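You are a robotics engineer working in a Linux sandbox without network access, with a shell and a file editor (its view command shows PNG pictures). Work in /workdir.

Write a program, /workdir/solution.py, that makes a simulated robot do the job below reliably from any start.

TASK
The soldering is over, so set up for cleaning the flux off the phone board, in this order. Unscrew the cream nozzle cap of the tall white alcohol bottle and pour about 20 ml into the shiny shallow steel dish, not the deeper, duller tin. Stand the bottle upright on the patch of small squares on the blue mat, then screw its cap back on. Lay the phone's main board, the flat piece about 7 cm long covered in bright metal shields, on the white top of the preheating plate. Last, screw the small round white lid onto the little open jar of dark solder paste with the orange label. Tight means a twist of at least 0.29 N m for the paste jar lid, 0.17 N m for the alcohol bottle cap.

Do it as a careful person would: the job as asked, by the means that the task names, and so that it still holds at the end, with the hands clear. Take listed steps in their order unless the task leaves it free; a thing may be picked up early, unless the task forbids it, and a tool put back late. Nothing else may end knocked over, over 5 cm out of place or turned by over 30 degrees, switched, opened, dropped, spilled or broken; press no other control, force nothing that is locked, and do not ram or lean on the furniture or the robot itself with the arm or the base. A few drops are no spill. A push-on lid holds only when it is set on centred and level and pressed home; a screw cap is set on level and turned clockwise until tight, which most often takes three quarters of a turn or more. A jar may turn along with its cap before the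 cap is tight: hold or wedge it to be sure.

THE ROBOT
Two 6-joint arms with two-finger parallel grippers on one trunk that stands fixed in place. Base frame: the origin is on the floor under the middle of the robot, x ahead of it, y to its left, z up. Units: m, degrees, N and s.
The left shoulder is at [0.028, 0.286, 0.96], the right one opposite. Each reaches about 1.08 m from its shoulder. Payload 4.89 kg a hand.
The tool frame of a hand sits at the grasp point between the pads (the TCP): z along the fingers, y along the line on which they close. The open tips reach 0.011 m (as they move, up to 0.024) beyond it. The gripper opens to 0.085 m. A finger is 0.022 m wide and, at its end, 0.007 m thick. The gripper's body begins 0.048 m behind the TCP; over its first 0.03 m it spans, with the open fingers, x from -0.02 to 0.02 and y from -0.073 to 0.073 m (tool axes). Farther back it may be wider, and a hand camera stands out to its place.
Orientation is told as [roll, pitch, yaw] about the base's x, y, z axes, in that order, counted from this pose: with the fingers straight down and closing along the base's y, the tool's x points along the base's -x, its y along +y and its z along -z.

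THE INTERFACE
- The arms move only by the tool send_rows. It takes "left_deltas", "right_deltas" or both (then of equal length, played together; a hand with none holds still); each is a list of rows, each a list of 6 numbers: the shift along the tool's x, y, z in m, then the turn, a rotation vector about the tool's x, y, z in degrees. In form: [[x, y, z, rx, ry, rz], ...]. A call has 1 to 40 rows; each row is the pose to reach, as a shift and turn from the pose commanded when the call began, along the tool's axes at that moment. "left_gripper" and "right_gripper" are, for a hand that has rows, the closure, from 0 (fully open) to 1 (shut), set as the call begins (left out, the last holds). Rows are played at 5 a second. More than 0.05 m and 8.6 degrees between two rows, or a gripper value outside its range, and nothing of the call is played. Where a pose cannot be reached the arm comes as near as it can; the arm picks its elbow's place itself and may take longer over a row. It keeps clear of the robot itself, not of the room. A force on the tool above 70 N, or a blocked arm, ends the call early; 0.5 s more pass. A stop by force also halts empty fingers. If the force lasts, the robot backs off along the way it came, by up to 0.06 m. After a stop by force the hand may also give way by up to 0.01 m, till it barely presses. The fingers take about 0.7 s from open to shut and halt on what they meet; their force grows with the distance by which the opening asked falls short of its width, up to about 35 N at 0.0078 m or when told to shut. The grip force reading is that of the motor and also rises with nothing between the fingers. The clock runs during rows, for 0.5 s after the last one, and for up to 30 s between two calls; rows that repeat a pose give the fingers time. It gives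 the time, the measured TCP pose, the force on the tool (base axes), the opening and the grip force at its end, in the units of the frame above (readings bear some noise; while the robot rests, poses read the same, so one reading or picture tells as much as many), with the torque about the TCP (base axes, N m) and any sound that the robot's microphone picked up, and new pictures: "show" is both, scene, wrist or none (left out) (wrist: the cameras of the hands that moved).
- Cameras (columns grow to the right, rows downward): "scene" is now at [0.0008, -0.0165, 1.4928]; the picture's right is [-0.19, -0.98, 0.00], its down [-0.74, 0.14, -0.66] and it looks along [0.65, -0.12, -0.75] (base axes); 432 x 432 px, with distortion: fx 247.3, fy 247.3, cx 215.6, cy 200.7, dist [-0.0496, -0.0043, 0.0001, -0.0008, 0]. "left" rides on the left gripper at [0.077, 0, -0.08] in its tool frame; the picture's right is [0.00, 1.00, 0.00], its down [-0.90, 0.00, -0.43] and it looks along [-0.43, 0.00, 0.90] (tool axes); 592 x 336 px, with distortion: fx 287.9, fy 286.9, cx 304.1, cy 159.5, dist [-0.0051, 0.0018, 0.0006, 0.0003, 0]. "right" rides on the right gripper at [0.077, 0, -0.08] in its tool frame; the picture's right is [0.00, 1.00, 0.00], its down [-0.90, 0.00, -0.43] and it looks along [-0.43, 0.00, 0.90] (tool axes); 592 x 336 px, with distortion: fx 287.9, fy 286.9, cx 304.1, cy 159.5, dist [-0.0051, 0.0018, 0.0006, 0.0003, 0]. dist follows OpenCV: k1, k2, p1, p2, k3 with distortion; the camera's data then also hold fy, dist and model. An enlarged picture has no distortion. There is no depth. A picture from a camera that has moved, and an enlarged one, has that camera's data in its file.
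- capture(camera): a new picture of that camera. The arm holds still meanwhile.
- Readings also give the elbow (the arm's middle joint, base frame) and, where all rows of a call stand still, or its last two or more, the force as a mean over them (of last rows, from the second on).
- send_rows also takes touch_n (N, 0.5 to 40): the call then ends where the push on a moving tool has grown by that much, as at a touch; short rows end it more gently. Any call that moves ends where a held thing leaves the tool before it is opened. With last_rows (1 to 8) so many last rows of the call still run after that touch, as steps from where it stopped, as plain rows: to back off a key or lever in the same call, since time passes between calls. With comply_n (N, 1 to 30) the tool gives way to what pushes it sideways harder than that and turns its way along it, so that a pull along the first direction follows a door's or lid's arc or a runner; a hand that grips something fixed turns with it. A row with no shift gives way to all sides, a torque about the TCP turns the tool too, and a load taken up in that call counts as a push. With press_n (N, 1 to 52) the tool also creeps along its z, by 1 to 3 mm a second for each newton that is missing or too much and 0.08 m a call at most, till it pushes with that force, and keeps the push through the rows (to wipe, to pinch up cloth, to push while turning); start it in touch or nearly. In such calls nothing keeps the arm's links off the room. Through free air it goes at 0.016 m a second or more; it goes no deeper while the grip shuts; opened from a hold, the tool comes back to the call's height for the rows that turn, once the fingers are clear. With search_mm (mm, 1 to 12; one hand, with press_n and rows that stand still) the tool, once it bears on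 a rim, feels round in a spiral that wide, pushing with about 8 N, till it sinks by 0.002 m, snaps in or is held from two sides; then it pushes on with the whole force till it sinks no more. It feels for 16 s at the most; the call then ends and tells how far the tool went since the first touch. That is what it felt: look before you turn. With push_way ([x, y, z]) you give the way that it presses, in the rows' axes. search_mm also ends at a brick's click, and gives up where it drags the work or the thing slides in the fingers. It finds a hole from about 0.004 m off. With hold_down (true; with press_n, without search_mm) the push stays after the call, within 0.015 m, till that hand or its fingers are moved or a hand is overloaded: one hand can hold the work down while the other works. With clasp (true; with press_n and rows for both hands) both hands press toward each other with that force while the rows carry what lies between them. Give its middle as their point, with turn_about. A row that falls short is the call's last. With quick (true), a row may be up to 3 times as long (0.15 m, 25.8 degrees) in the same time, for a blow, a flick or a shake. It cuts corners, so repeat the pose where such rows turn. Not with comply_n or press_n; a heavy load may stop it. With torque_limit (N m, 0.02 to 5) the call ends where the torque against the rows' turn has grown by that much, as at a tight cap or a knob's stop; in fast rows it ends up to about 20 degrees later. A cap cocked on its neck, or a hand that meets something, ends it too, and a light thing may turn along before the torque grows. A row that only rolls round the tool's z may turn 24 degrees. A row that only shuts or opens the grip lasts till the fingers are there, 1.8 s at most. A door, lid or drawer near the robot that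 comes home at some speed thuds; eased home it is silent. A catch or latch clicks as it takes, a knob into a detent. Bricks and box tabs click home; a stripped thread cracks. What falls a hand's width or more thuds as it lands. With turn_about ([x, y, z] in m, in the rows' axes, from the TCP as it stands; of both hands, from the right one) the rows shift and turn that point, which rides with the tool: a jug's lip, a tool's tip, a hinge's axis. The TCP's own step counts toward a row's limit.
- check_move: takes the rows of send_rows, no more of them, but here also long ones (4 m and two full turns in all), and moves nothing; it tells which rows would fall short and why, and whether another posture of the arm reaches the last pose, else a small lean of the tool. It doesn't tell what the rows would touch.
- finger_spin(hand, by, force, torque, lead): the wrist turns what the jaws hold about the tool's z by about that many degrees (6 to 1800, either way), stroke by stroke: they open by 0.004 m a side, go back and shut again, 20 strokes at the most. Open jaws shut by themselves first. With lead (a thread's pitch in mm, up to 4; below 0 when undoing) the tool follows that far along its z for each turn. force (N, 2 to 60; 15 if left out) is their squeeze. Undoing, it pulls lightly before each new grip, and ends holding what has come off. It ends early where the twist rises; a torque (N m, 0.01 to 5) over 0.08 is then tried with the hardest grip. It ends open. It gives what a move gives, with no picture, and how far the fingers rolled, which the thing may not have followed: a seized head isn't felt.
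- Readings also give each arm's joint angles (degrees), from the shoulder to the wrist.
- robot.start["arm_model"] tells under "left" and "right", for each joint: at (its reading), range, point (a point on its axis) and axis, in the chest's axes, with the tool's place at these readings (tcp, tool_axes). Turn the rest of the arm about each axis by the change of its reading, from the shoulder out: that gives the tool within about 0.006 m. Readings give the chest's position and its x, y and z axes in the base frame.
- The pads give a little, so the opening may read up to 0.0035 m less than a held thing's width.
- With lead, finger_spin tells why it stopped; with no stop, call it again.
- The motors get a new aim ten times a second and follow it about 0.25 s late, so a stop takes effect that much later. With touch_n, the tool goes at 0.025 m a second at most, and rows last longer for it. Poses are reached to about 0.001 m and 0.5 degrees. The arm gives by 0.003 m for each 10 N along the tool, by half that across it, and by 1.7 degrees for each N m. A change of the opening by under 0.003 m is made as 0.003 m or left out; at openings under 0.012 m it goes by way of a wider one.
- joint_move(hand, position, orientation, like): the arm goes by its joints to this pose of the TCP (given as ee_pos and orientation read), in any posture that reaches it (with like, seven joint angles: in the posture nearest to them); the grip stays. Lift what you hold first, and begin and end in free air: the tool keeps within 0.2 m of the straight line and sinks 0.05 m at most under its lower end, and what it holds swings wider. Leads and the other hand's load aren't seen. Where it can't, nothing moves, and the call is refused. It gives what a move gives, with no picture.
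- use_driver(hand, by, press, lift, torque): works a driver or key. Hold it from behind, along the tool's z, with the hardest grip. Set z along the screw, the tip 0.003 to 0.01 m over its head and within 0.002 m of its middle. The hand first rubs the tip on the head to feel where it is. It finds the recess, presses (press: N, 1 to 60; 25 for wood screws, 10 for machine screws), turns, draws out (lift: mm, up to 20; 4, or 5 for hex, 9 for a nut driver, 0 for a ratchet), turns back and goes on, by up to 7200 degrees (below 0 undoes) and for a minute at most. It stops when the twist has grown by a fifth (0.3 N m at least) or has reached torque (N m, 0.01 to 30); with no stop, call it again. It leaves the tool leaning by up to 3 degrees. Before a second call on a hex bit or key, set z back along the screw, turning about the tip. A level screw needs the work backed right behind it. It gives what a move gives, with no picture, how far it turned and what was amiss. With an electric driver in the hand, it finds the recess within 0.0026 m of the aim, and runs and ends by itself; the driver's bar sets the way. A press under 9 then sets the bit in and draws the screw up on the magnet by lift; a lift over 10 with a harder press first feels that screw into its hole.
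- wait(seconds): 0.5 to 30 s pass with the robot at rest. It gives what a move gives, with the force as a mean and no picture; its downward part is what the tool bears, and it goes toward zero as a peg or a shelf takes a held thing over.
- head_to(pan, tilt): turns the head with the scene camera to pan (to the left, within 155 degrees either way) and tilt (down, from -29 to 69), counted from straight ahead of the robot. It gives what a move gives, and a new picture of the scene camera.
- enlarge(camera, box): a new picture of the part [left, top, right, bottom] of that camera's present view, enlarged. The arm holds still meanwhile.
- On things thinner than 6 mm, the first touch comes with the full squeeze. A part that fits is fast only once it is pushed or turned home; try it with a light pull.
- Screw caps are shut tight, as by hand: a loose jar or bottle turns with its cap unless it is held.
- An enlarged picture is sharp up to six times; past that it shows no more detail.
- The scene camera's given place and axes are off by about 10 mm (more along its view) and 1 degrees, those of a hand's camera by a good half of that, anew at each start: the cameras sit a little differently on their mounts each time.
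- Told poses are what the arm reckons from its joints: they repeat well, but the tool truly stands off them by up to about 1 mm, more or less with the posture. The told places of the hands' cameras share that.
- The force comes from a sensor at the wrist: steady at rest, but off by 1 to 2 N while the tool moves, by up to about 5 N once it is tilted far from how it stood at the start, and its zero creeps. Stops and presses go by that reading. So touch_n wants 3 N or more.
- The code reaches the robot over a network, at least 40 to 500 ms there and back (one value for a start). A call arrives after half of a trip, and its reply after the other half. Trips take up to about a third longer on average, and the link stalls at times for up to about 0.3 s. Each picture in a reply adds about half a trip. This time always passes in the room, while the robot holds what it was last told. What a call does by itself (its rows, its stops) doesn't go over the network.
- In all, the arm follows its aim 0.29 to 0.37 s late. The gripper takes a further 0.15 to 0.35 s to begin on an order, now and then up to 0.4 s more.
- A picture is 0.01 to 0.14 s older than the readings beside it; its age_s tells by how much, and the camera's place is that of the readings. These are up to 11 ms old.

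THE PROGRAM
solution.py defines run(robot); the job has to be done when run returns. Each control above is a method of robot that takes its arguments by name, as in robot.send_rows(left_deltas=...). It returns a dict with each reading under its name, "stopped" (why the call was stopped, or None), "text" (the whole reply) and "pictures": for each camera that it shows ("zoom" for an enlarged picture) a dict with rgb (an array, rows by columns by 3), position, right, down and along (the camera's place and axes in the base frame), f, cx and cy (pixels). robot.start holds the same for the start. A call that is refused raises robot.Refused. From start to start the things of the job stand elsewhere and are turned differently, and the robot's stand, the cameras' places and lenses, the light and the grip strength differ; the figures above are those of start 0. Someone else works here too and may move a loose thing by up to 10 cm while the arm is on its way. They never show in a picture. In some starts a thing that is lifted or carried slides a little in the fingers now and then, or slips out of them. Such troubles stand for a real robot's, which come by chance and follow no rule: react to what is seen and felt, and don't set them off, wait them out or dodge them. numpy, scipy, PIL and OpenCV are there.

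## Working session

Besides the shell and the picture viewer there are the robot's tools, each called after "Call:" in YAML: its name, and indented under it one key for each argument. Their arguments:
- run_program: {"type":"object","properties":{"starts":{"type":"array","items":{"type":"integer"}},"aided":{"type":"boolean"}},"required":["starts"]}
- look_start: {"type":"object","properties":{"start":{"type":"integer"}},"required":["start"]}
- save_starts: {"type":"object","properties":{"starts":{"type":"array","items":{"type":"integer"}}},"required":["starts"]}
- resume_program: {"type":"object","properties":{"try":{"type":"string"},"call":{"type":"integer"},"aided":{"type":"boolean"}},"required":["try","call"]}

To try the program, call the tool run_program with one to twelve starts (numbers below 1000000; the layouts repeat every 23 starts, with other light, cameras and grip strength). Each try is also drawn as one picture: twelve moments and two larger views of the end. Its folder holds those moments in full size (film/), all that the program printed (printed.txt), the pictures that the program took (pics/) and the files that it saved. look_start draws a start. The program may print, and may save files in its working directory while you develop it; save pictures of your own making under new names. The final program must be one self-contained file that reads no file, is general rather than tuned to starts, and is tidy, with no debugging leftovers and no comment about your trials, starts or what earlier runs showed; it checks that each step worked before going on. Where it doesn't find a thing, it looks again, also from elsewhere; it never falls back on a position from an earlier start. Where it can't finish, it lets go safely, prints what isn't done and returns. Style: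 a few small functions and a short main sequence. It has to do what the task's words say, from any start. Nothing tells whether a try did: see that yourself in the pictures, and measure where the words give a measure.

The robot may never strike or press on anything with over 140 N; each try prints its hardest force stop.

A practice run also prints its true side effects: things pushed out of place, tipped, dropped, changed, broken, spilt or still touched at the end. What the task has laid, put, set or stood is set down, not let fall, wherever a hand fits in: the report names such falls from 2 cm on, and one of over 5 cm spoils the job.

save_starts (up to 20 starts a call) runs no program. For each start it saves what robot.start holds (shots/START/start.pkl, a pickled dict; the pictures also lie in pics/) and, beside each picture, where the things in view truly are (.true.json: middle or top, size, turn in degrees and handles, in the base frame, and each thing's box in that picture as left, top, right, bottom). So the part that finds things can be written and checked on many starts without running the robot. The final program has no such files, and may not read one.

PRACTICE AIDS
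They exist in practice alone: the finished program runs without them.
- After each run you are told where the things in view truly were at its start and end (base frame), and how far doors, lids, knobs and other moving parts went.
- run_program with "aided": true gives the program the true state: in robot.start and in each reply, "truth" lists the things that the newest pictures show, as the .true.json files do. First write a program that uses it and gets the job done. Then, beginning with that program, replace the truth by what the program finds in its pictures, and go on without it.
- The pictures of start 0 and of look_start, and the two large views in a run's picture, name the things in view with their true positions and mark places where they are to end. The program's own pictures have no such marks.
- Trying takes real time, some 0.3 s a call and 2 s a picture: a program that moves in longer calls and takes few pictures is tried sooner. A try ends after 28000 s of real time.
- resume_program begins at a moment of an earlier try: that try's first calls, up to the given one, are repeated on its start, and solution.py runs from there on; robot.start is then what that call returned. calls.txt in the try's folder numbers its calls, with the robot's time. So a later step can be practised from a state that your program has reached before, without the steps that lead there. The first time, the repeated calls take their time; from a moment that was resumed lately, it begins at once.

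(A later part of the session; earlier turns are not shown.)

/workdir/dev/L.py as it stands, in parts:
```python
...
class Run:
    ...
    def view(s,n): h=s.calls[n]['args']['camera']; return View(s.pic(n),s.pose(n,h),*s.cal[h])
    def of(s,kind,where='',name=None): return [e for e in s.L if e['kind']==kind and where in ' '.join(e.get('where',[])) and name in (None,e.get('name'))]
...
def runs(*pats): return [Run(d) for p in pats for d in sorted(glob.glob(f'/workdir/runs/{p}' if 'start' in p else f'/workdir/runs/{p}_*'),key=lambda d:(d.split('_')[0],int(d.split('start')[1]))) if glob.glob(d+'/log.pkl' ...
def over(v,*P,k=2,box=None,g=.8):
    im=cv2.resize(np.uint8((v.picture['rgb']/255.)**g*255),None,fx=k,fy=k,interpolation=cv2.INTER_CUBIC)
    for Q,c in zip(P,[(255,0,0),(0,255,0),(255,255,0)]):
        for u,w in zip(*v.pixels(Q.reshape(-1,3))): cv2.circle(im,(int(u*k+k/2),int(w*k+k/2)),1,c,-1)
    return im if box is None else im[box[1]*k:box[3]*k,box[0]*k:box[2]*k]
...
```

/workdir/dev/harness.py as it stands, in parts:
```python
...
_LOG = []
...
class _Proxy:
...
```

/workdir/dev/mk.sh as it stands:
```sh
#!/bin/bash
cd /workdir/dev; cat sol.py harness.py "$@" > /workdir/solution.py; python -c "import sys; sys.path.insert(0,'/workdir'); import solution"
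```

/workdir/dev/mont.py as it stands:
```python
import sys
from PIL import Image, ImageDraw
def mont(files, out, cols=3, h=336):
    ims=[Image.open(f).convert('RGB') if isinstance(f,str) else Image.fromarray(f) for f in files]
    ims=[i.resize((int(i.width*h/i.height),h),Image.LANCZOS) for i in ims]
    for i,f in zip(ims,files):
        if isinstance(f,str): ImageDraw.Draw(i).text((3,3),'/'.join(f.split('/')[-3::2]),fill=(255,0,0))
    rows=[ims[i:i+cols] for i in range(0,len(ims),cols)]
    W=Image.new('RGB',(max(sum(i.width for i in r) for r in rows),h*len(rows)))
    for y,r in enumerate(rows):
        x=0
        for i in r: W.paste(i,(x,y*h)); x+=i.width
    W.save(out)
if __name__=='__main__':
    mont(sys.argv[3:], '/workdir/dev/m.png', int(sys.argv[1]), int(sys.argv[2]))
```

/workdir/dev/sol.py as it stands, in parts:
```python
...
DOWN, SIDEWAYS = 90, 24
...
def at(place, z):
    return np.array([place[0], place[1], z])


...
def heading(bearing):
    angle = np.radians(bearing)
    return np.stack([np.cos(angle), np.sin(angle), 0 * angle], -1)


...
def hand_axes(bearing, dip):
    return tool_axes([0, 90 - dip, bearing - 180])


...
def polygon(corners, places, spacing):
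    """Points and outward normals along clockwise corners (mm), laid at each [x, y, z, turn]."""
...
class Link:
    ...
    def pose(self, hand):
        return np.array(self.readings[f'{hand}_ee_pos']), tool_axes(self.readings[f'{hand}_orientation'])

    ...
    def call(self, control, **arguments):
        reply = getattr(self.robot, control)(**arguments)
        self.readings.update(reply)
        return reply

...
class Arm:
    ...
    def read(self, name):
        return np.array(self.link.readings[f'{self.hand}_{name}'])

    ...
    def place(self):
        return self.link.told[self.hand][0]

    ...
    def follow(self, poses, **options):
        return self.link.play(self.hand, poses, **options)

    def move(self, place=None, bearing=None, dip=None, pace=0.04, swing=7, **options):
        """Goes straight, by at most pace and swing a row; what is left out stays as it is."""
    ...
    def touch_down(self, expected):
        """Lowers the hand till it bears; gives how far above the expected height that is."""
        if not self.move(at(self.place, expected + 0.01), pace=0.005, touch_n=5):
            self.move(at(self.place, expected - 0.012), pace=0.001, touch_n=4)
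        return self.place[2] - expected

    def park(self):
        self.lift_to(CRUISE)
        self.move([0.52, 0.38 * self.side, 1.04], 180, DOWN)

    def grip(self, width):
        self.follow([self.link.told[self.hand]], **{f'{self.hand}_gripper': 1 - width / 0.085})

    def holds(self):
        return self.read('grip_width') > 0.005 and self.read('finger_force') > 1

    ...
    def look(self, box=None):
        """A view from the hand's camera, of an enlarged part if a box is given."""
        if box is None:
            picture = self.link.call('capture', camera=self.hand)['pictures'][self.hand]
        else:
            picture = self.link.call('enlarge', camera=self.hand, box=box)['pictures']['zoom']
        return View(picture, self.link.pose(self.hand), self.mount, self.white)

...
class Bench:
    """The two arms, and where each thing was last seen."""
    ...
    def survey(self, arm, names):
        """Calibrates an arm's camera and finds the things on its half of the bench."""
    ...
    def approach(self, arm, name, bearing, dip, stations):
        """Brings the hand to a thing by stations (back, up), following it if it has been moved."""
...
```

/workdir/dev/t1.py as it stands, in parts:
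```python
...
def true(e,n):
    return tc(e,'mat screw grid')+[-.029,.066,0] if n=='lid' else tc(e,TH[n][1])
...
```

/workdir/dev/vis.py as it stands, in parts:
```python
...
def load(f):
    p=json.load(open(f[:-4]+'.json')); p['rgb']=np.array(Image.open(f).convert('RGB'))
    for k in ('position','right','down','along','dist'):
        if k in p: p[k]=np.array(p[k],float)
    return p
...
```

```bash
cd /workdir/dev && sed -n 1,60p p7.py | cut -c1-220; echo ------; sed -n 1,60p p8.py | cut -c1-220; echo -----; sed -n 1,60p p9.py | cut -c1-220; ls ../runs | tr '\n' ' '
```

```text
NAMES = ['alcohol bottle','alcohol bottle cap','steel dipping dish','phone main board','solder paste jar','paste jar lid']
class Log(Bot):
    def __init__(s, robot): s.log = []; s.shots = []; s.tag = ''; super().__init__(robot)
    def call(s, name, **k):
        rep = super().call(name, **k)
        s.log.append(dict(n=s.n, name=name, tag=s.tag, **{a: v for a, v in rep.items() if a not in ('pictures','text')}))
        if 'sound' in rep['text'] or 'heard' in rep['text']: print(s.n, s.tag, end=''); s.extra(rep)
        return rep
def reach(w): return -0.0332+np.sqrt(0.0573**2-(w/2-0.0065)**2)
def natural(h, P, dec):
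    s = 1 if h == 'right' else -1; d = np.array(P[:2])-[0.06, -0.42*s]
    return np.degrees(np.arctan2(d[1], d[0])+s*np.arccos((0.127+0.25*np.cos(np.radians(dec)))/np.linalg.norm(d)))
def hd(az): return np.array([np.cos(np.radians(az)), np.sin(np.radians(az)), 0])
def at(P, z): return np.array([P[0], P[1], z])
def screw(b, C, z, yc, w, limit, n=8, span=45):
    z = b.cmd['left'][0][2]
    for k in range(n):
        if k:
            b.grip('left', w+0.009); b.move('left', at(C, z), down(yc+span), turn=8.5); b.grip('left', 0)
        t0 = b.last['left_torque'][2]; f0 = b.last['left_force'][2]
        r = b.path('left', [(at(C, z-0.002-a/360*0.0035), down(yc+span-a)) for a in np.linspace(0, 2*span, 19)], torque_limit=limit); b.show('left', f'screw t0 {t0} f0 {f0}')
        z = b.pose('left')[0][2]
        if r['stopped']:
            for i in range(3): b.rel('left', [[0,0,0,0,0,2],[0,0,0,0,0,4]]); b.show('left', 'more'); b.tr(*NAMES[:2], *NAMES[4:])
            return True
        b.move('left', at(C, z)); b.tr(*NAMES[:2], *NAMES[4:])
def run(robot):
    b = Log(robot)
    try: job(b)
    finally: pickle.dump(b.log, open('log.pkl', 'wb'))
def job(b):
    G = b.c('mat screw grid'); PL = b.c('preheating plate top'); DEC = 24
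    b.tag = 'survey'
    b.move('left', [0.52, 0.28, 1.05], down(-90), show='wrist')
    b.move('right', [0.6, -0.05, 1.04], side(180, 64.4), show='wrist')
    b.tag = 'to bottle'
    B = b.c('alcohol bottle'); az = natural('right', B, DEC) - (18 if B[0]-G[0] > 0.05 else 0); R = side(az, DEC); f = hd(az)
    b.move('right', at(B-0.1*f, 0.98), down(az-180)); b.move('right', at(B-0.1*f, 0.92), R, show='wrist')
    for i in range(3):
        B = b.c('alcohol bottle'); b.move('right', at(B-0.07*f, 0.92)); b.move('right', at(B-0.07*f, 0.83), grip=0.065, show='wrist')
        if np.linalg.norm(B-b.c('alcohol bottle')) < 0.003: break
        print('bottle moved'); b.move('right', at(B-0.07*f, 0.92))
    b.tag = 'grasp bottle'
    b.move('right', at(B-0.008*f, 0.806), step=0.015); b.grip('right', 0); b.show('right'); b.call('capture', camera='right')
    yc = az-180; b.tag = 'unscrew'
    b.move('left', at(B, 0.98), down(yc), grip=0.036); b.move('left', at(B, 0.92), step=0.02, show='wrist')
    z = 0.870
    for k in range(8):
        b.move('left', at(B, z), down(yc-45), step=0.012); b.grip('left', 0); z += 0.0007
        b.move('left', at(B, z), down(yc+45), turn=6, show='wrist'); b.show('left', 'unscrew'); b.tr('alcohol bottle cap', 'alcohol bottle')
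        r = b.move('left', at(B, z+0.008), step=0.001, touch_n=4)
        if not r['stopped']: break
        b.move('left', at(B, z)); b.grip('left', 0.033)
    zoff = z; b.tag = 'lift cap'
    b.move('left', at(B, 0.92), step=0.015, show='wrist'); b.show('left'); b.tr('alcohol bottle cap')
    b.call('capture', camera='scene'); D = b.c('steel dipping dish'); b.tag = 'cap away'
    al = natural('left', D+[0,0.2,0], 25); V = D-0.2*hd(al)
    b.move('left', at(B+0.1*f, 0.95), down(yc)); b.move('left', at(V, 0.95), side(al, 25), show='wrist')
    b.tag = 'lift bottle'; p0, R0 = b.cmd['right']; lip0 = at(B, 0.856)+0.009*f
    b.move('right', p0+0.045*Z, step=0.015, show='wrist'); b.tr('alcohol bottle')
------
def at(P, z): return np.array([P[0], P[1], z])
def reach(w): return -0.0332+np.sqrt(0.0573**2-(w/2-0.0065)**2)
def hd(az): return np.array([np.cos(np.radians(az)), np.sin(np.radians(az)), 0])
def run(robot):
    import io, contextlib
    b = Bot(robot); N = 'phone main board'; P = b.c(N); P0 = P.copy()
    b.move('right', at(P, 0.95)); out = open('out.txt', 'w')
    st = lambda: f"z {b.last['right_ee_pos'][2]} F {b.last['right_force'][2]} w {b.last['right_grip_width']} f {b.last['right_finger_force']} h {b.c(N)[2]} |"
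    for off, floor, ask in ((0, -0.001, 0.0395), (0, -0.001, 0.0385), (0, -0.001, 0.0375), (0, -0.001, 0.0365), (0, -0.003, 0.0375), (0.0043, 0, 0.030), (0.0043, 0, 0.028), (0.0043, 0, 0.026), (0.0043, 0, 0.024), (0.0043
      with contextlib.redirect_stdout(io.StringIO()):
        yaw = b.T[N]['yaw']; P = b.c(N)-off*hd(yaw); y = (yaw+180) % 180-90; W = 0.03 if off else 0.04
        b.move('right', at(P, 0.80), down(y), grip=W+0.008, show='wrist')
        b.move('right', at(P, 0.75+reach(W)+floor), step=0.006); s = st(); b.grip('right', ask); s += st()
        b.move('right', at(P, 0.785), step=0.004); s += st()
        b.path('right', [(at(P, 0.785), down(y+a)) for a in (8, 16, 8, 0, -8, -16, -8, 0)*3]); s += st()
        b.move('right', at(P, 0.7745), step=0.004); b.grip('right', W+0.008); b.move('right', at(P, 0.80), step=0.02)
        print(off, floor, ask, s, file=out, flush=True)
-----
def at(P, z): return np.array([P[0], P[1], z])
def hd(az): return np.array([np.cos(np.radians(az)), np.sin(np.radians(az)), 0])
def natural(h, P, dec):
    s = 1 if h == 'right' else -1; d = np.array(P[:2])-[0.06, -0.42*s]
    return np.degrees(np.arctan2(d[1], d[0])+s*np.arccos((0.127+0.25*np.cos(np.radians(dec)))/np.linalg.norm(d)))
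def run(robot):
    b = Bot(robot); S = {}
    try: job(b, S)
    except Exception as e: print(repr(e))
    pickle.dump(S, open('shots.pkl', 'wb'))
def job(b, S):
    rng = np.random.default_rng(int(b.last['left_ee_pos'][0]*1e4))
    def keep(tag, h, rep):
        p = rep['pictures'].get('zoom') or rep['pictures'][h]
        S[tag] = dict(pic=p, hand=h, pose=b.pose(h), w=b.last[h+'_grip_width'], T=dict(b.T))
    def look(tag, h, p, R, **k): keep(tag, h, b.move(h, np.array(p)+np.r_[rng.normal(0, .002, 2), 0], R, step=0.048, turn=8, hold=1, show='wrist', **k))
    for h in ('left', 'right'): keep('start_'+h, h, b.r.start)
    b.move('left', [0.52, 0.30, 1.05], down(0))
    look('survey0_right', 'right', [0.6, -0.05, 1.04], side(180, 64.4))
    look('survey1_right', 'right', [0.74, -0.10, 1.04], down(0))
    look('survey2_right', 'right', [0.53, -0.05, 1.0], down(90))
    B, D, P, J, L = (b.c(n) for n in ('alcohol bottle', 'steel dipping dish', 'phone main board', 'solder paste jar', 'paste jar lid'))
    y = (b.T['phone main board']['yaw']+180) % 180-90
    look('board0', 'right', at(P, 0.93), down(y), grip=0.052)
    if np.linalg.norm((P-B)[:2]) > 0.12: look('board1', 'right', at(P, 0.81), None); b.move('right', at(P, 0.95))
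    az = natural('right', B, 24)-8; f = hd(az); b.move('right', at(B-0.08*f, 0.96), side(az, 24), grip=0.065)
    look('capside', 'right', at(B-0.07*f, 0.84), None)
    b.move('right', at(B-0.08*f, 0.98)); b.move('right', [0.5, -0.4, 1.0], down(-90))
    look('survey0_left', 'left', [0.6, 0.0, 1.04], side(180, 64.4))
    look('survey2_left', 'left', [0.53, 0.0, 1.0], down(-90)); B = b.c('alcohol bottle')
    look('cap0', 'left', at(B, 0.96), down(-90), grip=0.04); look('cap1', 'left', at(B, 0.915), None); b.move('left', at(B, 0.94))
    look('dish0', 'left', at(D, 0.94), down(-90))
    al = natural('left', D+[0,0.2,0], 25); V = D-0.2*hd(al); b.move('left', at(V, 0.95), side(al, 25))
    look('dish1', 'left', at(V, 0.84), None); keep('dish2', 'left', zoom(b, 'left', D, 0.04)); b.move('left', at(V, 0.95))
    y = rng.uniform(-150, -30)
    look('lid0', 'left', at(L, 0.92), down(y), grip=0.05); look('lid1', 'left', at(L, 0.815), None); b.move('left', at(L, 0.92)); J = b.c('solder paste jar')
    look('jar0', 'left', at(J, 0.92), down(rng.uniform(-130, -50))); look('jar1', 'left', at(J, 0.85), None)
003_start3 004_start0 005_start0 006_start0 007_start0 008_start0 009_start0 010_start0 011_start0 011_start1 012_start1 013_start0 014_start12 014_start19 015_start12 016_start26 016_start27 016_start29 016_start31 016_start32 016_start34 016_start36 016_start37 016_start38 016_start42 016_start44 016_start45 017_start27 017_start36 017_start38 018_start0 018_start1 018_start2 018_start3 019_start0 019_start1 019_start4 020_start0 020_start49 020_start53 020_start56 020_start58 021_start0 021_start49 021_start53 021_start58 
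```

```bash
cd /workdir/dev && for f in ../runs/*/out.txt; do echo $f; sed 's/ z / /g; s/ F / F/g; s/ w 0.0/ w/g; s/ f /\//g; s/ h 0./ h/g' $f | cut -c1-150; done | head -40; python - <<'E'
from L import *
for r in runs('020'):
    o=r.of('out')
    if o: print(r.id,'; '.join(f"{d*1000:.1f} {a*1000:.1f} {s}" for d,a,s in o[-1]['value'] if a<0.0375))
E
```

```text
../runs/015_start12/out.txt
0 -0.001 0.0395 0.7713 F0.9 w48/0.1 h751 |z 0.7726 F3.6 w392/0.2 h751 |z 0.7845 F-0.3 w392/0.0 h751 |z 0.7845 F0.1 w392/0.2 h751 |
0 -0.001 0.0385 0.7715 F0.2 w48/0.1 h751 |z 0.7727 F4.0 w388/1.9 h751 |z 0.7844 F0.4 w388/1.5 h763 |z 0.7846 F0.2 w388/0.9 h763 |
0 -0.001 0.0375 0.7711 F1.3 w484/0.3 h751 |z 0.7727 F4.5 w384/3.3 h751 |z 0.7842 F0.0 w384/2.4 h763 |z 0.7844 F0.1 w384/2.4 h763 |
0 -0.001 0.0365 0.7712 F1.2 w48/0.0 h751 |z 0.7727 F3.4 w384/6.9 h751 |z 0.7843 F-0.3 w384/6.4 h763 |z 0.7848 F0.3 w379/5.2 h763 |
0 -0.003 0.0375 0.7712 F7.0 w484/1.0 h751 |z 0.7732 F17.1 w364/33.3 h751 |z 0.7737 F1.7 w379/0.3 h751 |z 0.7847 F0.0 w379/0.0 h751 |
0.0043 0 0.03 0.7738 F2.2 w379/0.4 h751 |z 0.7743 F3.5 w3/0.1 h751 |z 0.7845 F0.0 w3/0.1 h751 |z 0.7847 F0.2 w3/0.1 h751 |
0.0043 0 0.028 0.7737 F1.4 w379/0.1 h751 |z 0.7747 F3.4 w28/0.3 h751 |z 0.7849 F-0.1 w28/0.1 h751 |z 0.7851 F0.2 w28/0.1 h751 |
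0.0043 0 0.026 0.7735 F1.2 w379/0.3 h751 |z 0.7748 F3.7 w26/0.3 h751 |z 0.7848 F0.3 w26/0.1 h751 |z 0.7847 F0.7 w26/0.0 h751 |
0.0043 0 0.024 0.7738 F0.4 w379/0.0 h751 |z 0.7752 F4.7 w244/2.7 h751 |z 0.7848 F0.4 w239/0.0 h751 |z 0.785 F0.6 w239/0.1 h751 |
0.0043 0 0.022 0.7737 F0.9 w379/0.1 h751 |z 0.776 F6.8 w232/3.9 h751 |z 0.7843 F-0.1 w22/0.0 h751 |z 0.7853 F0.1 w22/0.1 h751 |
0.0043 0 0.019 0.7736 F1.5 w379/0.1 h751 |z 0.7767 F9.0 w192/0.1 h751 |z 0.7849 F0.0 w192/0.1 h751 |z 0.7852 F-0.3 w192/0.1 h751 |
020_start0 0.3 36.4 z1.3 w38.4/4.3 4.9 3.9 OK; 0.3 37.1 z1.4 w38.4/4.9 4.6 4.7 OK; 0.8 36.4 z2.3 w36.4/1.3 0.0 0.1 no; 0.8 37.1 z2.1 w38.4/3.8 3.1 2.4 SLIP; 1.3 36.4 z1.6 w38.4/5.8 5.2 4.1 SLIP; 1.3 37.1 z1.6 w38.0/2.5 1.9 2.1 OK
020_start49 0.3 36.4 z1.6 w38.4/5.4 5.1 5.2 OK; 0.3 37.1 z1.5 w38.4/3.8 2.9 2.7 OK; 0.8 36.4 z1.6 w38.0/4.3 SLIP; 0.8 37.1 z1.2 w38.8/3.0 3.2 3.3 OK; 1.3 36.4 z2.4 w36.9/2.5 SLIP; 1.3 37.1 z1.6 w38.4/3.1 2.7 2.4 OK
020_start53 0.3 36.4 z1.5 w38.4/6.6 5.5 SLIP; 0.3 37.1 z1.6 w38.8/5.0 SLIP; 0.8 36.4 z1.6 w38.4/5.8 4.7 SLIP; 0.8 37.1 z2.5 w36.4/3.8 0.1 0.0 no; 1.3 36.4 z1.6 w38.4/5.6 4.6 4.4 OK; 1.3 37.1 z1.8 w38.4/5.2 4.8 4.9 OK
020_start56 0.3 36.4 z1.9 w38.4/4.2 SLIP; 0.3 37.1 z1.0 w38.8/4.0 3.3 4.0 OK; 0.8 36.4 z1.5 w38.4/6.2 5.7 5.8 OK; 0.8 37.1 z1.4 w38.4/4.1 4.2 3.6 OK; 1.3 36.4 z1.2 w38.4/6.0 6.1 5.9 OK; 1.3 37.1 z1.2 w38.4/4.2 4.0 3.9 OK
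020_start58 0.3 36.4 z1.5 w38.4/7.6 7.4 SLIP; 0.3 37.1  SLIP; 0.8 36.4 z1.5 w37.6/6.0 SLIP; 0.8 37.1 z1.4 w38.4/2.2 1.8 2.2 OK; 1.3 36.4  SLIP; 1.3 37.1 z1.6 w38.8/3.6 4.5 3.9 OK
```

```bash
cd /workdir/dev && python - <<'E'
import json,glob,numpy as np
for s in range(23):
    D={}
    for f in sorted(glob.glob(f'/workdir/shots/{s}/pics/*.true.json')):
        T=json.load(open(f)); T=T if isinstance(T,list) else T.get('things',T)
        for t in T: D[t['name']]=t
    c=lambda n: np.array(D[n].get('centre',D[n].get('top')))[:2]
    G=c('mat screw grid'); r=lambda n: ' '.join(f'{v:4.0f}' for v in (c(n)-G)*1000)
    print(f"{s:2d} G {G[0]:.2f} {G[1]:.2f} board {r('phone main board')} y{D['phone main board']['yaw']:5.0f} |bot {r('alcohol bottle')} |dish {r('steel dipping dish')} |jar {r('solder paste jar')}")
for n,t in D.items(): print(n, r(n), t['size'], t.get('yaw'))
E
```

```text
 0 G 0.55 0.07 board   21 -332 y  -22 |bot  -81 -187 |dish   76 -183 |jar  -17    8
 1 G 0.55 0.12 board   -1 -299 y -141 |bot  -50 -220 |dish   69 -190 |jar -122   34
 2 G 0.55 0.12 board   26 -111 y  175 |bot  -96 -156 |dish   97 -202 |jar  -90  -16
 3 G 0.55 0.17 board  -74 -236 y  124 |bot   86 -185 |dish   80  -94 |jar -124   -9
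 4 G 0.60 0.12 board    8 -236 y  -17 |bot   19 -169 |dish  -81 -162 |jar   63    3
 5 G 0.55 0.12 board  -60 -275 y  -43 |bot -116 -213 |dish   62 -165 |jar   43   16
 6 G 0.55 0.17 board   40 -196 y  110 |bot  -19  -89 |dish   90  -96 |jar  -12   13
 7 G 0.50 0.12 board   16 -289 y  127 |bot  -72 -112 |dish   90 -208 |jar  -60    4
 8 G 0.55 0.17 board -123 -293 y  132 |bot  -84 -222 |dish   -1 -317 |jar -109  -18
 9 G 0.55 0.17 board  -79 -234 y  -44 |bot  -11 -104 |dish   16 -236 |jar  -94  -28
10 G 0.50 0.07 board   15 -320 y -146 |bot -119 -146 |dish   64 -176 |jar   51   20
11 G 0.55 0.12 board   23 -316 y   62 |bot  -51 -302 |dish  111 -194 |jar -123    3
12 G 0.55 0.07 board  -35 -314 y   38 |bot  -99 -140 |dish   75 -140 |jar   34   19
13 G 0.60 0.17 board  -69 -161 y -113 |bot  -72 -236 |dish   94 -224 |jar  -11  -25
14 G 0.50 0.12 board   -8 -242 y  -42 |bot -117 -204 |dish    0 -339 |jar   56   62
15 G 0.55 0.17 board -114  -98 y -170 |bot   29 -189 |dish  114 -220 |jar   -7   -7
16 G 0.55 0.17 board  -99 -112 y   61 |bot   -9 -160 |dish   71 -145 |jar   44    5
17 G 0.50 0.12 board  -49 -254 y   49 |bot  -79 -178 |dish  115 -161 |jar   77  -15
18 G 0.50 0.12 board  -23 -147 y   20 |bot  -94 -283 |dish   69 -182 |jar   44   60
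19 G 0.50 0.12 board  -14 -238 y   39 |bot  -93  -99 |dish  114 -103 |jar    3   11
20 G 0.55 0.17 board  -49 -317 y  -58 |bot  -54 -105 |dish   68 -144 |jar -113  -28
21 G 0.60 0.17 board  -14 -311 y  166 |bot  -80 -307 |dish   81 -164 |jar   55   55
22 G 0.55 0.12 board  -97 -127 y -152 |bot  -88 -283 |dish   92 -108 |jar   68   -1
alcohol bottle  -88 -283 [0.039, 0.039, 0.106] 68.0
steel dipping dish   92 -108 [0.072, 0.07, 0.028] -156.0
mat screw grid    0    0 [0.09, 0.17] -90.0
phone main board  -97 -127 [0.04, 0.062, 0.003] -152.0
preheating plate top  256 -234 [0.196, 0.116] -90.0
solder paste jar   68   -1 [0.034, 0.034, 0.031] -82.0
alcohol bottle cap  -88 -283 [0.025, 0.024, 0.04] 68.0
scrap tin  106 -334 [0.064, 0.064, 0.036] -90.0
scrap shield  118 -327 [0.015, 0.011, 0.002] 120.0Traceback (most recent call last):
  File "<stdin>", line 10, in <module>
KeyError: 'size'
```

View /workdir/start0/pics/000_scene.png

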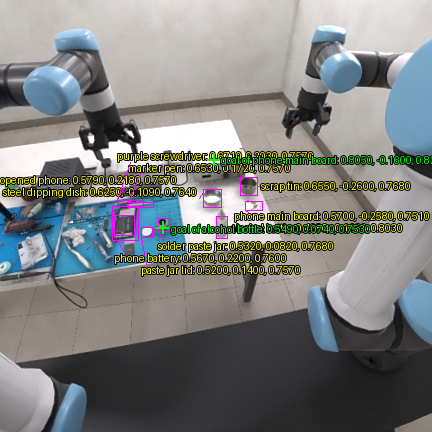

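```bash
cd /workdir/dev && cat > x3.py <<'E'
def rock(arm, dip, floor):
    start = arm.dip; s = -1 if start + dip < 180 else 1
    corner = np.array([0.011 * s, 0, 0.0227]); pivot = at(arm.place + hand_axes(arm.bearing, start) @ corner, floor)
    arm.follow([(pivot - A @ corner, A) for A in (hand_axes(arm.bearing, d) for d in np.linspace(start, dip, int(abs(dip - start) / 4) + 2))])
def _run(robot):
    bench = Bench(robot); right = bench.right
    bench.left.park(); right.park(); bench.survey(right, ['board']); bench.places['patch'] = np.array([0, 1., 0]); out = []
    combos = [(p, o, q) for p in (20, 30, 40) for o in (0.0035, 0.009) for q in (0.0338, 0.029)]
    rng = np.random.default_rng(int(robot.start['right_ee_pos'][0]*1e4)); rng.shuffle(combos)
    st = lambda: f"{right.read('grip_width')*1000:.1f}/{right.read('finger_force'):.0f} "
    for i, (p, o, q) in enumerate(combos):
        right.grip(0.048)
        board = bench.approach(right, 'board', lambda: (bench.turns['board'] + 30) % 180 + 60, DOWN, [(0, 0.19), (0, 0.06), (0, 0.032)][1*(i > 0):])
        right.move(at(board + 0.002 * heading(bench.turns['board'] + 90) + o * heading(right.bearing), right.place[2]))
        right.touch_down(board[2] + 0.021); z0 = right.place[2]; floor = z0 - 0.0214 + 0.0008
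        res = '+ ' if heading(right.bearing) @ heading(bench.turns['board'] + 90) < 0 else '- '
        try:
            right.move(right.place + 0.0012 * Z); right.grip(0.0371); res += st()
            rock(right, 90 - p, floor)
            res += st(); right.grip(q); res += st(); low = right.place
            right.move(low + 0.012 * Z, pace=0.006)
            P, b = right.place, right.bearing
            right.move(P, b + 20); right.move(P, b); right.link.call('wait', seconds=5); res += st(); right.look()
            t = [t for t in right.link.readings['truth'] if t['name'] == 'phone main board'][0]; P, A = right.link.pose('right')
            res += f"{((A.T @ (t['centre'] - P))[[0, 2]]*1000).round().astype(int)} {t['tilt']}"
            right.move(low + 0.001 * Z, pace=0.004); res += ' OK' if right.holds() else ' no'
        except Slipped: res += 'SLIP'
        out.append((p, o, q, res)); right.grip(0.048); right.move(at(right.place, 0.81), dip=DOWN)
        _LOG.append(dict(kind='out', n=_Proxy.n, value=sorted(out)))
E
./mk.sh x3.py
```

```text
(no output)
```

Call:
run_program:
  starts: [0,53,56,58,12]
  aided: true

```text
start 0: the program ran to its end; ended at 443 s after 278 calls; force stops 0; side effects: none; picture: runs/022_start0/film.png
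truly, at the start (base frame, m): alcohol bottle middle [0.468, -0.113, 0.803], turned 81.0 degrees; steel dipping dish middle [0.625, -0.109, 0.764], turned -157.0 degrees; mat screw grid top [0.549, 0.074, 0.753], turned -90.0 degrees; phone main board middle [0.57, -0.258, 0.751], turned -22.0 degrees; preheating plate top top [0.805, -0.16, 0.829], turned -90.0 degrees; solder paste jar middle [0.532, 0.082, 0.768], turned -82.0 degrees; scrap shield middle [0.655, -0.274, 0.755], turned 0.0 degrees; scrap tin middle [0.655, -0.26, 0.768], turned -90.0 degrees; phone battery middle [0.567, 0.22, 0.76], turned -91.0 degrees; opened phone middle [0.579, 0.218, 0.757], turned -91.0 degrees; paste jar lid middle [0.52, 0.14, 0.757], turned -90.0 degrees; marker pen middle [0.653, 0.172, 0.757], turned -1.0 degrees; scrap shield middle [0.643, -0.253, 0.755], turned -120.0 degrees; marker pen cap middle [0.653, 0.222, 0.757], turned -1.0 degrees; scrap shield middle [0.667, -0.253, 0.755], turned 120.0 degrees; purple screwdriver middle [0.671, 0.203, 0.757], turned 2.0 degrees
truly, at the end (base frame, m): alcohol bottle middle [0.468, -0.113, 0.803], turned 81.0 degrees; steel dipping dish middle [0.625, -0.109, 0.764], turned -157.0 degrees; mat screw grid top [0.549, 0.074, 0.753], turned -90.0 degrees; phone main board middle [0.558, -0.207, 0.751], turned -16.0 degrees; preheating plate top top [0.805, -0.16, 0.829], turned -90.0 degrees; solder paste jar middle [0.532, 0.082, 0.768], turned -82.0 degrees; scrap tin middle [0.655, -0.26, 0.768], turned -90.0 degrees; scrap shield middle [0.655, -0.274, 0.755], turned 0.0 degrees; scrap shield middle [0.667, -0.253, 0.755], turned 120.0 degrees; alcohol bottle cap middle [0.468, -0.113, 0.865], turned 81.0 degrees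; plate temperature dial middle [0.72, -0.184, 0.779], turned to 0.0 degrees (shut 0.0, open 270.0); preheating plate switch middle [0.717, -0.24, 0.775], turned to -0.0 degrees (shut 0.0, open 44.0); preheating plate middle [0.804, -0.16, 0.789], turned -90.0 degrees; focus knob middle [0.611, 0.624, 0.965], turned to -0.2 degrees (shut -300.0, open 300.0); crumpled tissue middle [0.55, 0.39, 0.76]; toothbrush middle [0.475, 0.367, 0.758], turned 129.0 degrees
truly, parts that move: focus knob turns from -300 (shut) to 300 (open) degrees: -0.2 at the start, -0.2 to -0.2 on the way, -0.2 at the end; plate temperature dial turns from 0 (shut) to 270 (open) degrees: 0 at the start, 0 to 0 on the way, 0 at the end; preheating plate switch turns from 0 (shut) to 44 (open) degrees: -0 at the start, -0 to -0 on the way, -0 at the end

start 53: the program ran to its end; ended at 329 s after 241 calls; force stops 0; side effects: none; picture: runs/022_start53/film.png
truly, at the start (base frame, m): alcohol bottle middle [0.427, 0.012, 0.803], turned 141.0 degrees; steel dipping dish middle [0.589, -0.084, 0.764], turned -170.0 degrees; mat screw grid top [0.499, 0.124, 0.753], turned -90.0 degrees; phone main board middle [0.515, -0.165, 0.751], turned 127.0 degrees; preheating plate top top [0.755, -0.11, 0.829], turned -90.0 degrees; solder paste jar middle [0.439, 0.128, 0.768], turned -176.0 degrees; tweezers arm middle [0.627, 0.261, 0.757], turned to -0.0 degrees (shut 0.0, open 3.0); purple screwdriver middle [0.621, 0.253, 0.757], turned 2.0 degrees; marker pen cap middle [0.603, 0.272, 0.757], turned -1.0 degrees; marker pen middle [0.603, 0.222, 0.757], turned -1.0 degrees; iron stand middle [0.685, 0.215, 0.772], turned -90.0 degrees; tweezers middle [0.627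, 0.268, 0.754], turned -177.0 degrees; vibration motor middle [0.581, 0.307, 0.754], turned -90.0 degrees; opened phone middle [0.529, 0.268, 0.757], turned -91.0 degrees; phone battery middle [0.517, 0.27, 0.76], turned -91.0 degrees; proximity sensor middle [0.584, 0.337, 0.754], turned -90.0 degrees
truly, at the end (base frame, m): alcohol bottle middle [0.427, 0.012, 0.803], turned 141.0 degrees; steel dipping dish middle [0.589, -0.084, 0.764], turned -170.0 degrees; mat screw grid top [0.499, 0.124, 0.753], turned -90.0 degrees; phone main board middle [0.502, -0.149, 0.751], turned 123.0 degrees; preheating plate top top [0.755, -0.11, 0.829], turned -90.0 degrees; solder paste jar middle [0.439, 0.128, 0.768], turned -176.0 degrees; scrap tin middle [0.605, -0.21, 0.768], turned -90.0 degrees; plate temperature dial middle [0.67, -0.134, 0.779], turned to 0.0 degrees (shut 0.0, open 270.0); alcohol bottle cap middle [0.427, 0.012, 0.865], turned 141.0 degrees; preheating plate middle [0.754, -0.11, 0.789], turned -90.0 degrees; dark sim tray middle [0.552, 0.385, 0.756], turned -90.0 degrees; steel spatula middle [0.508, 0.407, 0.755], turned 128.0 degrees; charging board middle [0.527, 0.364, 0.754], turned -90.0 degrees; crumpled tissue middle [0.5, 0.44, 0.76]; flux syringe middle [0.462, 0.328, 0.762], turned 118.0 degrees; green film scrap middle [0.537, 0.394, 0.753], turned -90.0 degrees
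truly, parts that move: tweezers arm turns from 0 (shut) to 3 (open) degrees: -0 at the start, -0 to -0 on the way, -0 at the end; plate temperature dial turns from 0 (shut) to 270 (open) degrees: 0 at the start, 0 to 0 on the way, 0 at the end; preheating plate switch turns from 0 (shut) to 44 (open) degrees: -0 at the start, -0 to -0 on the way, -0 at the end

start 56: the program ran to its end; ended at 775 s after 411 calls; force stops 0; side effects: none; picture: runs/022_start56/film.png
truly, at the start (base frame, m): alcohol bottle middle [0.38, -0.072, 0.803], turned 25.0 degrees; steel dipping dish middle [0.563, -0.102, 0.764], turned -120.0 degrees; mat screw grid top [0.499, 0.074, 0.753], turned -90.0 degrees; phone main board middle [0.514, -0.246, 0.751], turned -146.0 degrees; preheating plate top top [0.755, -0.16, 0.829], turned -90.0 degrees; solder paste jar middle [0.55, 0.094, 0.768], turned -33.0 degrees; phone battery middle [0.517, 0.22, 0.76], turned -91.0 degrees; opened phone middle [0.529, 0.218, 0.757], turned -91.0 degrees; paste jar lid middle [0.47, 0.14, 0.757], turned -90.0 degrees; marker pen middle [0.603, 0.172, 0.757], turned -1.0 degrees; scrap tin middle [0.605, -0.26, 0.768], turned -90.0 degrees; marker pen cap middle [0.603, 0.222, 0.757], turned -1.0 degrees; purple screwdriver middle [0.621, 0.203, 0.757], turned 2.0 degrees; tweezers arm middle [0.627, 0.211, 0.757], turned to -0.0 degrees (shut 0.0, open 3.0); vibration motor middle [0.581, 0.257, 0.754], turned -90.0 degrees; plastic pry pick middle [0.445, 0.2, 0.753], turned -90.0 degrees
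truly, at the end (base frame, m): alcohol bottle middle [0.38, -0.072, 0.803], turned 25.0 degrees; steel dipping dish middle [0.563, -0.102, 0.764], turned -120.0 degrees; mat screw grid top [0.499, 0.074, 0.753], turned -90.0 degrees; phone main board middle [0.468, -0.291, 0.751], turned -141.0 degrees; preheating plate top top [0.755, -0.16, 0.829], turned -90.0 degrees; solder paste jar middle [0.55, 0.094, 0.768], turned -33.0 degrees; scrap shield middle [0.605, -0.274, 0.755], turned 0.0 degrees; scrap tin middle [0.605, -0.26, 0.768], turned -90.0 degrees; scrap shield middle [0.617, -0.253, 0.755], turned 120.0 degrees; preheating plate switch middle [0.667, -0.24, 0.775], turned to -0.0 degrees (shut 0.0, open 44.0); plate temperature dial middle [0.67, -0.184, 0.779], turned to 0.0 degrees (shut 0.0, open 270.0); alcohol bottle cap middle [0.38, -0.072, 0.865], turned 25.0 degrees; focus knob middle [0.561, 0.624, 0.965], turned to -0.2 degrees (shut -300.0, open 300.0); crumpled tissue middle [0.5, 0.39, 0.76]; steel spatula middle [0.508, 0.357, 0.755], turned 128.0 degrees; green film scrap middle [0.537, 0.344, 0.753], turned -90.0 degrees
truly, parts that move: tweezers arm turns from 0 (shut) to 3 (open) degrees: -0 at the start, -0 to -0 on the way, -0 at the end; focus knob turns from -300 (shut) to 300 (open) degrees: -0.2 at the start, -0.2 to -0.2 on the way, -0.2 at the end; plate temperature dial turns from 0 (shut) to 270 (open) degrees: 0 at the start, 0 to 0 on the way, 0 at the end; preheating plate switch turns from 0 (shut) to 44 (open) degrees: -0 at the start, -0 to -0 on the way, -0 at the end

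start 58: the program ran to its end; ended at 333 s after 225 calls; force stops 0; side effects: none; picture: runs/022_start58/film.png
truly, at the start (base frame, m): alcohol bottle middle [0.45, -0.066, 0.803], turned -95.0 degrees; steel dipping dish middle [0.624, -0.066, 0.764], turned -134.0 degrees; mat screw grid top [0.549, 0.074, 0.753], turned -90.0 degrees; phone main board middle [0.514, -0.24, 0.751], turned 38.0 degrees; preheating plate top top [0.805, -0.16, 0.829], turned -90.0 degrees; solder paste jar middle [0.583, 0.093, 0.768], turned 163.0 degrees; scrap tin middle [0.655, -0.26, 0.768], turned -90.0 degrees; scrap shield middle [0.655, -0.274, 0.755], turned 0.0 degrees; scrap shield middle [0.643, -0.253, 0.755], turned -120.0 degrees; scrap shield middle [0.667, -0.253, 0.755], turned 120.0 degrees; preheating plate switch middle [0.717, -0.24, 0.775], turned to -0.0 degrees (shut 0.0, open 44.0); phone battery middle [0.567, 0.22, 0.76], turned -91.0 degrees; paste jar lid middle [0.52, 0.14, 0.757], turned -90.0 degrees; opened phone middle [0.579, 0.218, 0.757], turned -91.0 degrees; marker pen middle [0.653, 0.172, 0.757], turned -1.0 degrees; marker pen cap middle [0.653, 0.222, 0.757], turned -1.0 degrees
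truly, at the end (base frame, m): alcohol bottle middle [0.45, -0.066, 0.803], turned -95.0 degrees; steel dipping dish middle [0.624, -0.066, 0.764], turned -134.0 degrees; mat screw grid top [0.549, 0.074, 0.753], turned -90.0 degrees; phone main board middle [0.556, -0.21, 0.751], turned 40.0 degrees; preheating plate top top [0.805, -0.16, 0.829], turned -90.0 degrees; solder paste jar middle [0.583, 0.093, 0.768], turned 163.0 degrees; scrap tin middle [0.655, -0.26, 0.768], turned -90.0 degrees; alcohol bottle cap middle [0.45, -0.066, 0.865], turned -95.0 degrees; plate temperature dial middle [0.72, -0.184, 0.779], turned to 0.0 degrees (shut 0.0, open 270.0); preheating plate switch middle [0.717, -0.24, 0.775], turned to -0.0 degrees (shut 0.0, open 44.0); preheating plate middle [0.804, -0.16, 0.789], turned -90.0 degrees; focus knob middle [0.611, 0.624, 0.965], turned to -0.2 degrees (shut -300.0, open 300.0); crumpled tissue middle [0.55, 0.39, 0.76]; toothbrush middle [0.475, 0.367, 0.758], turned 129.0 degrees; steel spatula middle [0.558, 0.357, 0.755], turned 128.0 degrees; used wick piece middle [0.501, 0.336, 0.753], turned -90.0 degrees
truly, parts that move: preheating plate switch turns from 0 (shut) to 44 (open) degrees: -0 at the start, -0 to -0 on the way, -0 at the end; focus knob turns from -300 (shut) to 300 (open) degrees: -0.2 at the start, -0.2 to -0.2 on the way, -0.2 at the end; plate temperature dial turns from 0 (shut) to 270 (open) degrees: 0 at the start, 0 to 0 on the way, 0 at the end

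start 12: the program ran to its end; ended at 323 s after 241 calls; force stops 0; side effects: none; picture: runs/022_start12/film.png
truly, at the start (base frame, m): alcohol bottle middle [0.45, -0.066, 0.803], turned -95.0 degrees; steel dipping dish middle [0.624, -0.066, 0.764], turned -134.0 degrees; mat screw grid top [0.549, 0.074, 0.753], turned -90.0 degrees; phone main board middle [0.514, -0.24, 0.751], turned 38.0 degrees; preheating plate top top [0.805, -0.16, 0.829], turned -90.0 degrees; solder paste jar middle [0.583, 0.093, 0.768], turned 163.0 degrees; scrap tin middle [0.655, -0.26, 0.768], turned -90.0 degrees; preheating plate switch middle [0.717, -0.24, 0.775], turned to -0.0 degrees (shut 0.0, open 44.0); scrap shield middle [0.643, -0.253, 0.755], turned -120.0 degrees; scrap shield middle [0.655, -0.274, 0.755], turned 0.0 degrees; scrap shield middle [0.667, -0.253, 0.755], turned 120.0 degrees; plate temperature dial middle [0.72, -0.184, 0.779], turned to 0.0 degrees (shut 0.0, open 270.0); alcohol bottle cap middle [0.45, -0.066, 0.865], turned -95.0 degrees; phone battery middle [0.567, 0.22, 0.76], turned -91.0 degrees; opened phone middle [0.579, 0.218, 0.757], turned -91.0 degrees; marker pen cap middle [0.653, 0.222, 0.757], turned -1.0 degrees
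truly, at the end (base frame, m): alcohol bottle middle [0.45, -0.066, 0.803], turned -95.0 degrees; steel dipping dish middle [0.624, -0.066, 0.764], turned -134.0 degrees; mat screw grid top [0.549, 0.074, 0.753], turned -90.0 degrees; phone main board middle [0.534, -0.227, 0.751], turned 41.0 degrees; preheating plate top top [0.805, -0.16, 0.829], turned -90.0 degrees; solder paste jar middle [0.583, 0.093, 0.768], turned 163.0 degrees; scrap tin middle [0.655, -0.26, 0.768], turned -90.0 degrees; alcohol bottle cap middle [0.45, -0.066, 0.865], turned -95.0 degrees; preheating plate switch middle [0.717, -0.24, 0.775], turned to -0.0 degrees (shut 0.0, open 44.0); plate temperature dial middle [0.72, -0.184, 0.779], turned to 0.0 degrees (shut 0.0, open 270.0); crumpled tissue middle [0.55, 0.39, 0.76]; toothbrush middle [0.475, 0.367, 0.758], turned 129.0 degrees; steel spatula middle [0.558, 0.357, 0.755], turned 128.0 degrees; used wick piece middle [0.501, 0.336, 0.753], turned -90.0 degrees; preheating plate middle [0.804, -0.16, 0.789], turned -90.0 degrees; flux syringe middle [0.512, 0.278, 0.762], turned 118.0 degrees
truly, parts that move: preheating plate switch turns from 0 (shut) to 44 (open) degrees: -0 at the start, -0 to -0 on the way, -0 at the end; plate temperature dial turns from 0 (shut) to 270 (open) degrees: 0 at the start, 0 to 0 on the way, 0 at the end
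```

```bash
cd /workdir/dev; python - <<'E'
from L import *
for r in runs('022'):
    o=r.of('out'); print(r.id, open(r.d+'/printed.txt').read()[-200:].strip())
    for p,of,q,s in o[-1]['value']: print(p,int(of*1000),int(q*1000),s)
E
```

```text
022_start0 
20 3 29 - 38.8/4 39.2/4 39.2/32 39.2/31 [-6 21] 3 OK
20 3 33 - 38.8/4 38.4/3 38.0/14 38.0/14 [-5 23] 2 OK
20 9 29 - 38.4/4 38.8/5 38.4/30 SLIP
20 9 33 - 38.4/3 38.8/3 38.8/15 38.8/14 [-12  21] 2SLIP
30 3 29 - 38.8/4 38.8/4 SLIP
30 3 33 - SLIP
30 9 29 - 38.4/3 38.8/4 SLIP
30 9 33 - 38.8/3 38.8/4 SLIP
40 3 29 - 38.4/3 39.2/4 38.8/31 38.8/30 [-7 23] 2 OK
40 3 33 - 38.8/4 38.8/4 38.4/13 38.4/13 [-7 24] 3 OK
40 9 29 - 37.2/1 38.0/2 28.4/0 28.4/0 [-20  32] 0 no
40 9 33 - 38.4/3 38.8/4 38.4/14 38.0/13 [-11  21] 2 OK
022_start12 
20 3 29 - 38.4/4 38.8/5 38.4/38 38.4/39 [-6 22] 4 OK
20 3 33 - 38.8/5 38.8/6 SLIP
20 9 29 - 38.4/3 38.8/5 SLIP
20 9 33 - 37.2/1 37.7/3 SLIP
30 3 29 - 26.7/0 SLIP
30 3 33 - 38.8/5 38.8/6 38.8/23 38.8/23 [-6 23] 2 OK
30 9 29 - 38.4/2 38.8/7 SLIP
30 9 33 - 38.4/4 38.8/4 37.9/20 37.9/21 [-12  20] 2 OK
40 3 29 - 38.8/5 38.8/5 SLIP
40 3 33 - SLIP
40 9 29 - SLIP
40 9 33 - SLIP
022_start53 
20 3 29 - 38.4/4 38.8/6 38.8/32 38.8/32 [-6 22] 3 OK
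20 3 33 - SLIP
20 9 29 - 38.4/3 38.8/6 38.4/32 SLIP
20 9 33 - 38.8/4 38.8/4 38.8/18 38.8/18 [-10  21] 2 OK
30 3 29 - 38.8/3 38.8/4 29.3/3 SLIP
30 3 33 - 38.8/9 SLIP
30 9 29 - SLIP
30 9 33 - 37.7/2 37.9/2 SLIP
40 3 29 - 36.4/4 37.2/5 SLIP
40 3 33 - 38.4/4 38.8/5 38.4/19 38.4/19 [-6 23] 4 OK
40 9 29 - 37.7/2 37.9/3 SLIP
40 9 33 - SLIP
022_start56 
20 3 29 + 36.9/0 37.6/2 27.6/0 27.6/0 [-9 36] 0 no
20 3 33 + 38.0/3 38.4/5 SLIP
20 9 29 + 37.6/2 37.2/0 29.3/1 29.3/0 [-14  34] 0 no
20 9 33 + 38.0/3 38.0/3 32.9/0 32.9/0 [-13  34] 0 no
30 3 29 + 38.0/2 38.4/3 SLIP
30 3 33 + SLIP
30 9 29 + 38.0/3 38.4/4 SLIP
30 9 33 + 38.0/3 38.0/4 SLIP
40 3 29 + 38.4/3 38.8/5 SLIP
40 3 33 + 37.6/2 38.0/2 SLIP
40 9 29 + 38.0/4 38.4/4 SLIP
40 9 33 + 37.2/1 36.9/0 34.0/0 34.0/0 [-18  32] 0 no
022_start58 
20 3 29 - SLIP
20 3 33 - 38.0/12 SLIP
20 9 29 - SLIP
20 9 33 - SLIP
30 3 29 - 38.8/4 38.8/5 38.4/30 38.4/29 [-7 22] 2 OK
30 3 33 - SLIP
30 9 29 - SLIP
30 9 33 - 37.6/0 38.0/2 SLIP
40 3 29 - 38.4/4 38.8/4 SLIP
40 3 33 - SLIP
40 9 29 - 36.8/0 36.8/0 28.8/0 28.8/0 [-18  32] 0 no
40 9 33 - 38.4/3 SLIP
```

```bash
cd /workdir/dev && python - <<'E'
from L import *
ims=[]
for r in runs('022'):
    S=r.of('search')
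    print(r.id,' '.join(f"{e['span']}:{e['score']:.2f}" for e in S[:12]))
    e=[e for e in S if e['span']==0.008][0]; v=r.view(e['views'][0][0])
    corners = [(-19.5, -22), (-19.5, 30.7), (7.5, 30.7), (7.5, 27), (20, 26), (19.7, 19), (7.5, 19), (7.5, 10.5),(20, 10), (19.4, -6.5), (7.5, -6.5), (7.5, -25), (14, -26.5), (14, -30.7), (-18, -30.7)]
    P,_=polygon(corners,e['found'][None],5.5)
    if r.id[-2:] in('56','53','t0'): ims.append(over(v,P+.001*Z,k=3,box=(230,70,380,230)))
mont(ims,'m.png',3,480)
E
```

```text
022_start0 0.2:0.73 0.012:0.86 0.008:0.04 0.012:0.08 0.13:0.87 0.012:0.87 0.008:0.83 0.008:0.73 0.012:0.84 0.008:0.75 0.012:0.82 0.008:0.78
022_start12 0.2:0.84 0.012:0.85 0.008:0.75 0.008:0.62 0.012:0.73 0.008:0.55 0.012:0.75 0.008:0.64 0.012:0.76 0.008:0.53 0.012:0.77 0.008:0.53
022_start53 0.2:0.78 0.012:0.73 0.008:0.66 0.008:0.64 0.012:0.64 0.008:0.64 0.012:0.60 0.008:0.71 0.012:0.63 0.008:0.68 0.012:0.64 0.008:0.70
022_start56 0.2:0.67 0.012:0.56 0.008:0.47 0.008:0.49 0.012:0.47 0.13:0.48 0.2:0.77 0.008:0.49 0.012:0.48 0.13:0.50 0.2:0.80 0.008:0.43
022_start58 0.2:0.84 0.012:0.83 0.008:0.77 0.008:0.62 0.012:0.77 0.008:0.62 0.012:0.80 0.008:0.62 0.012:0.77 0.008:0.65 0.012:0.79 0.008:0.63
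```

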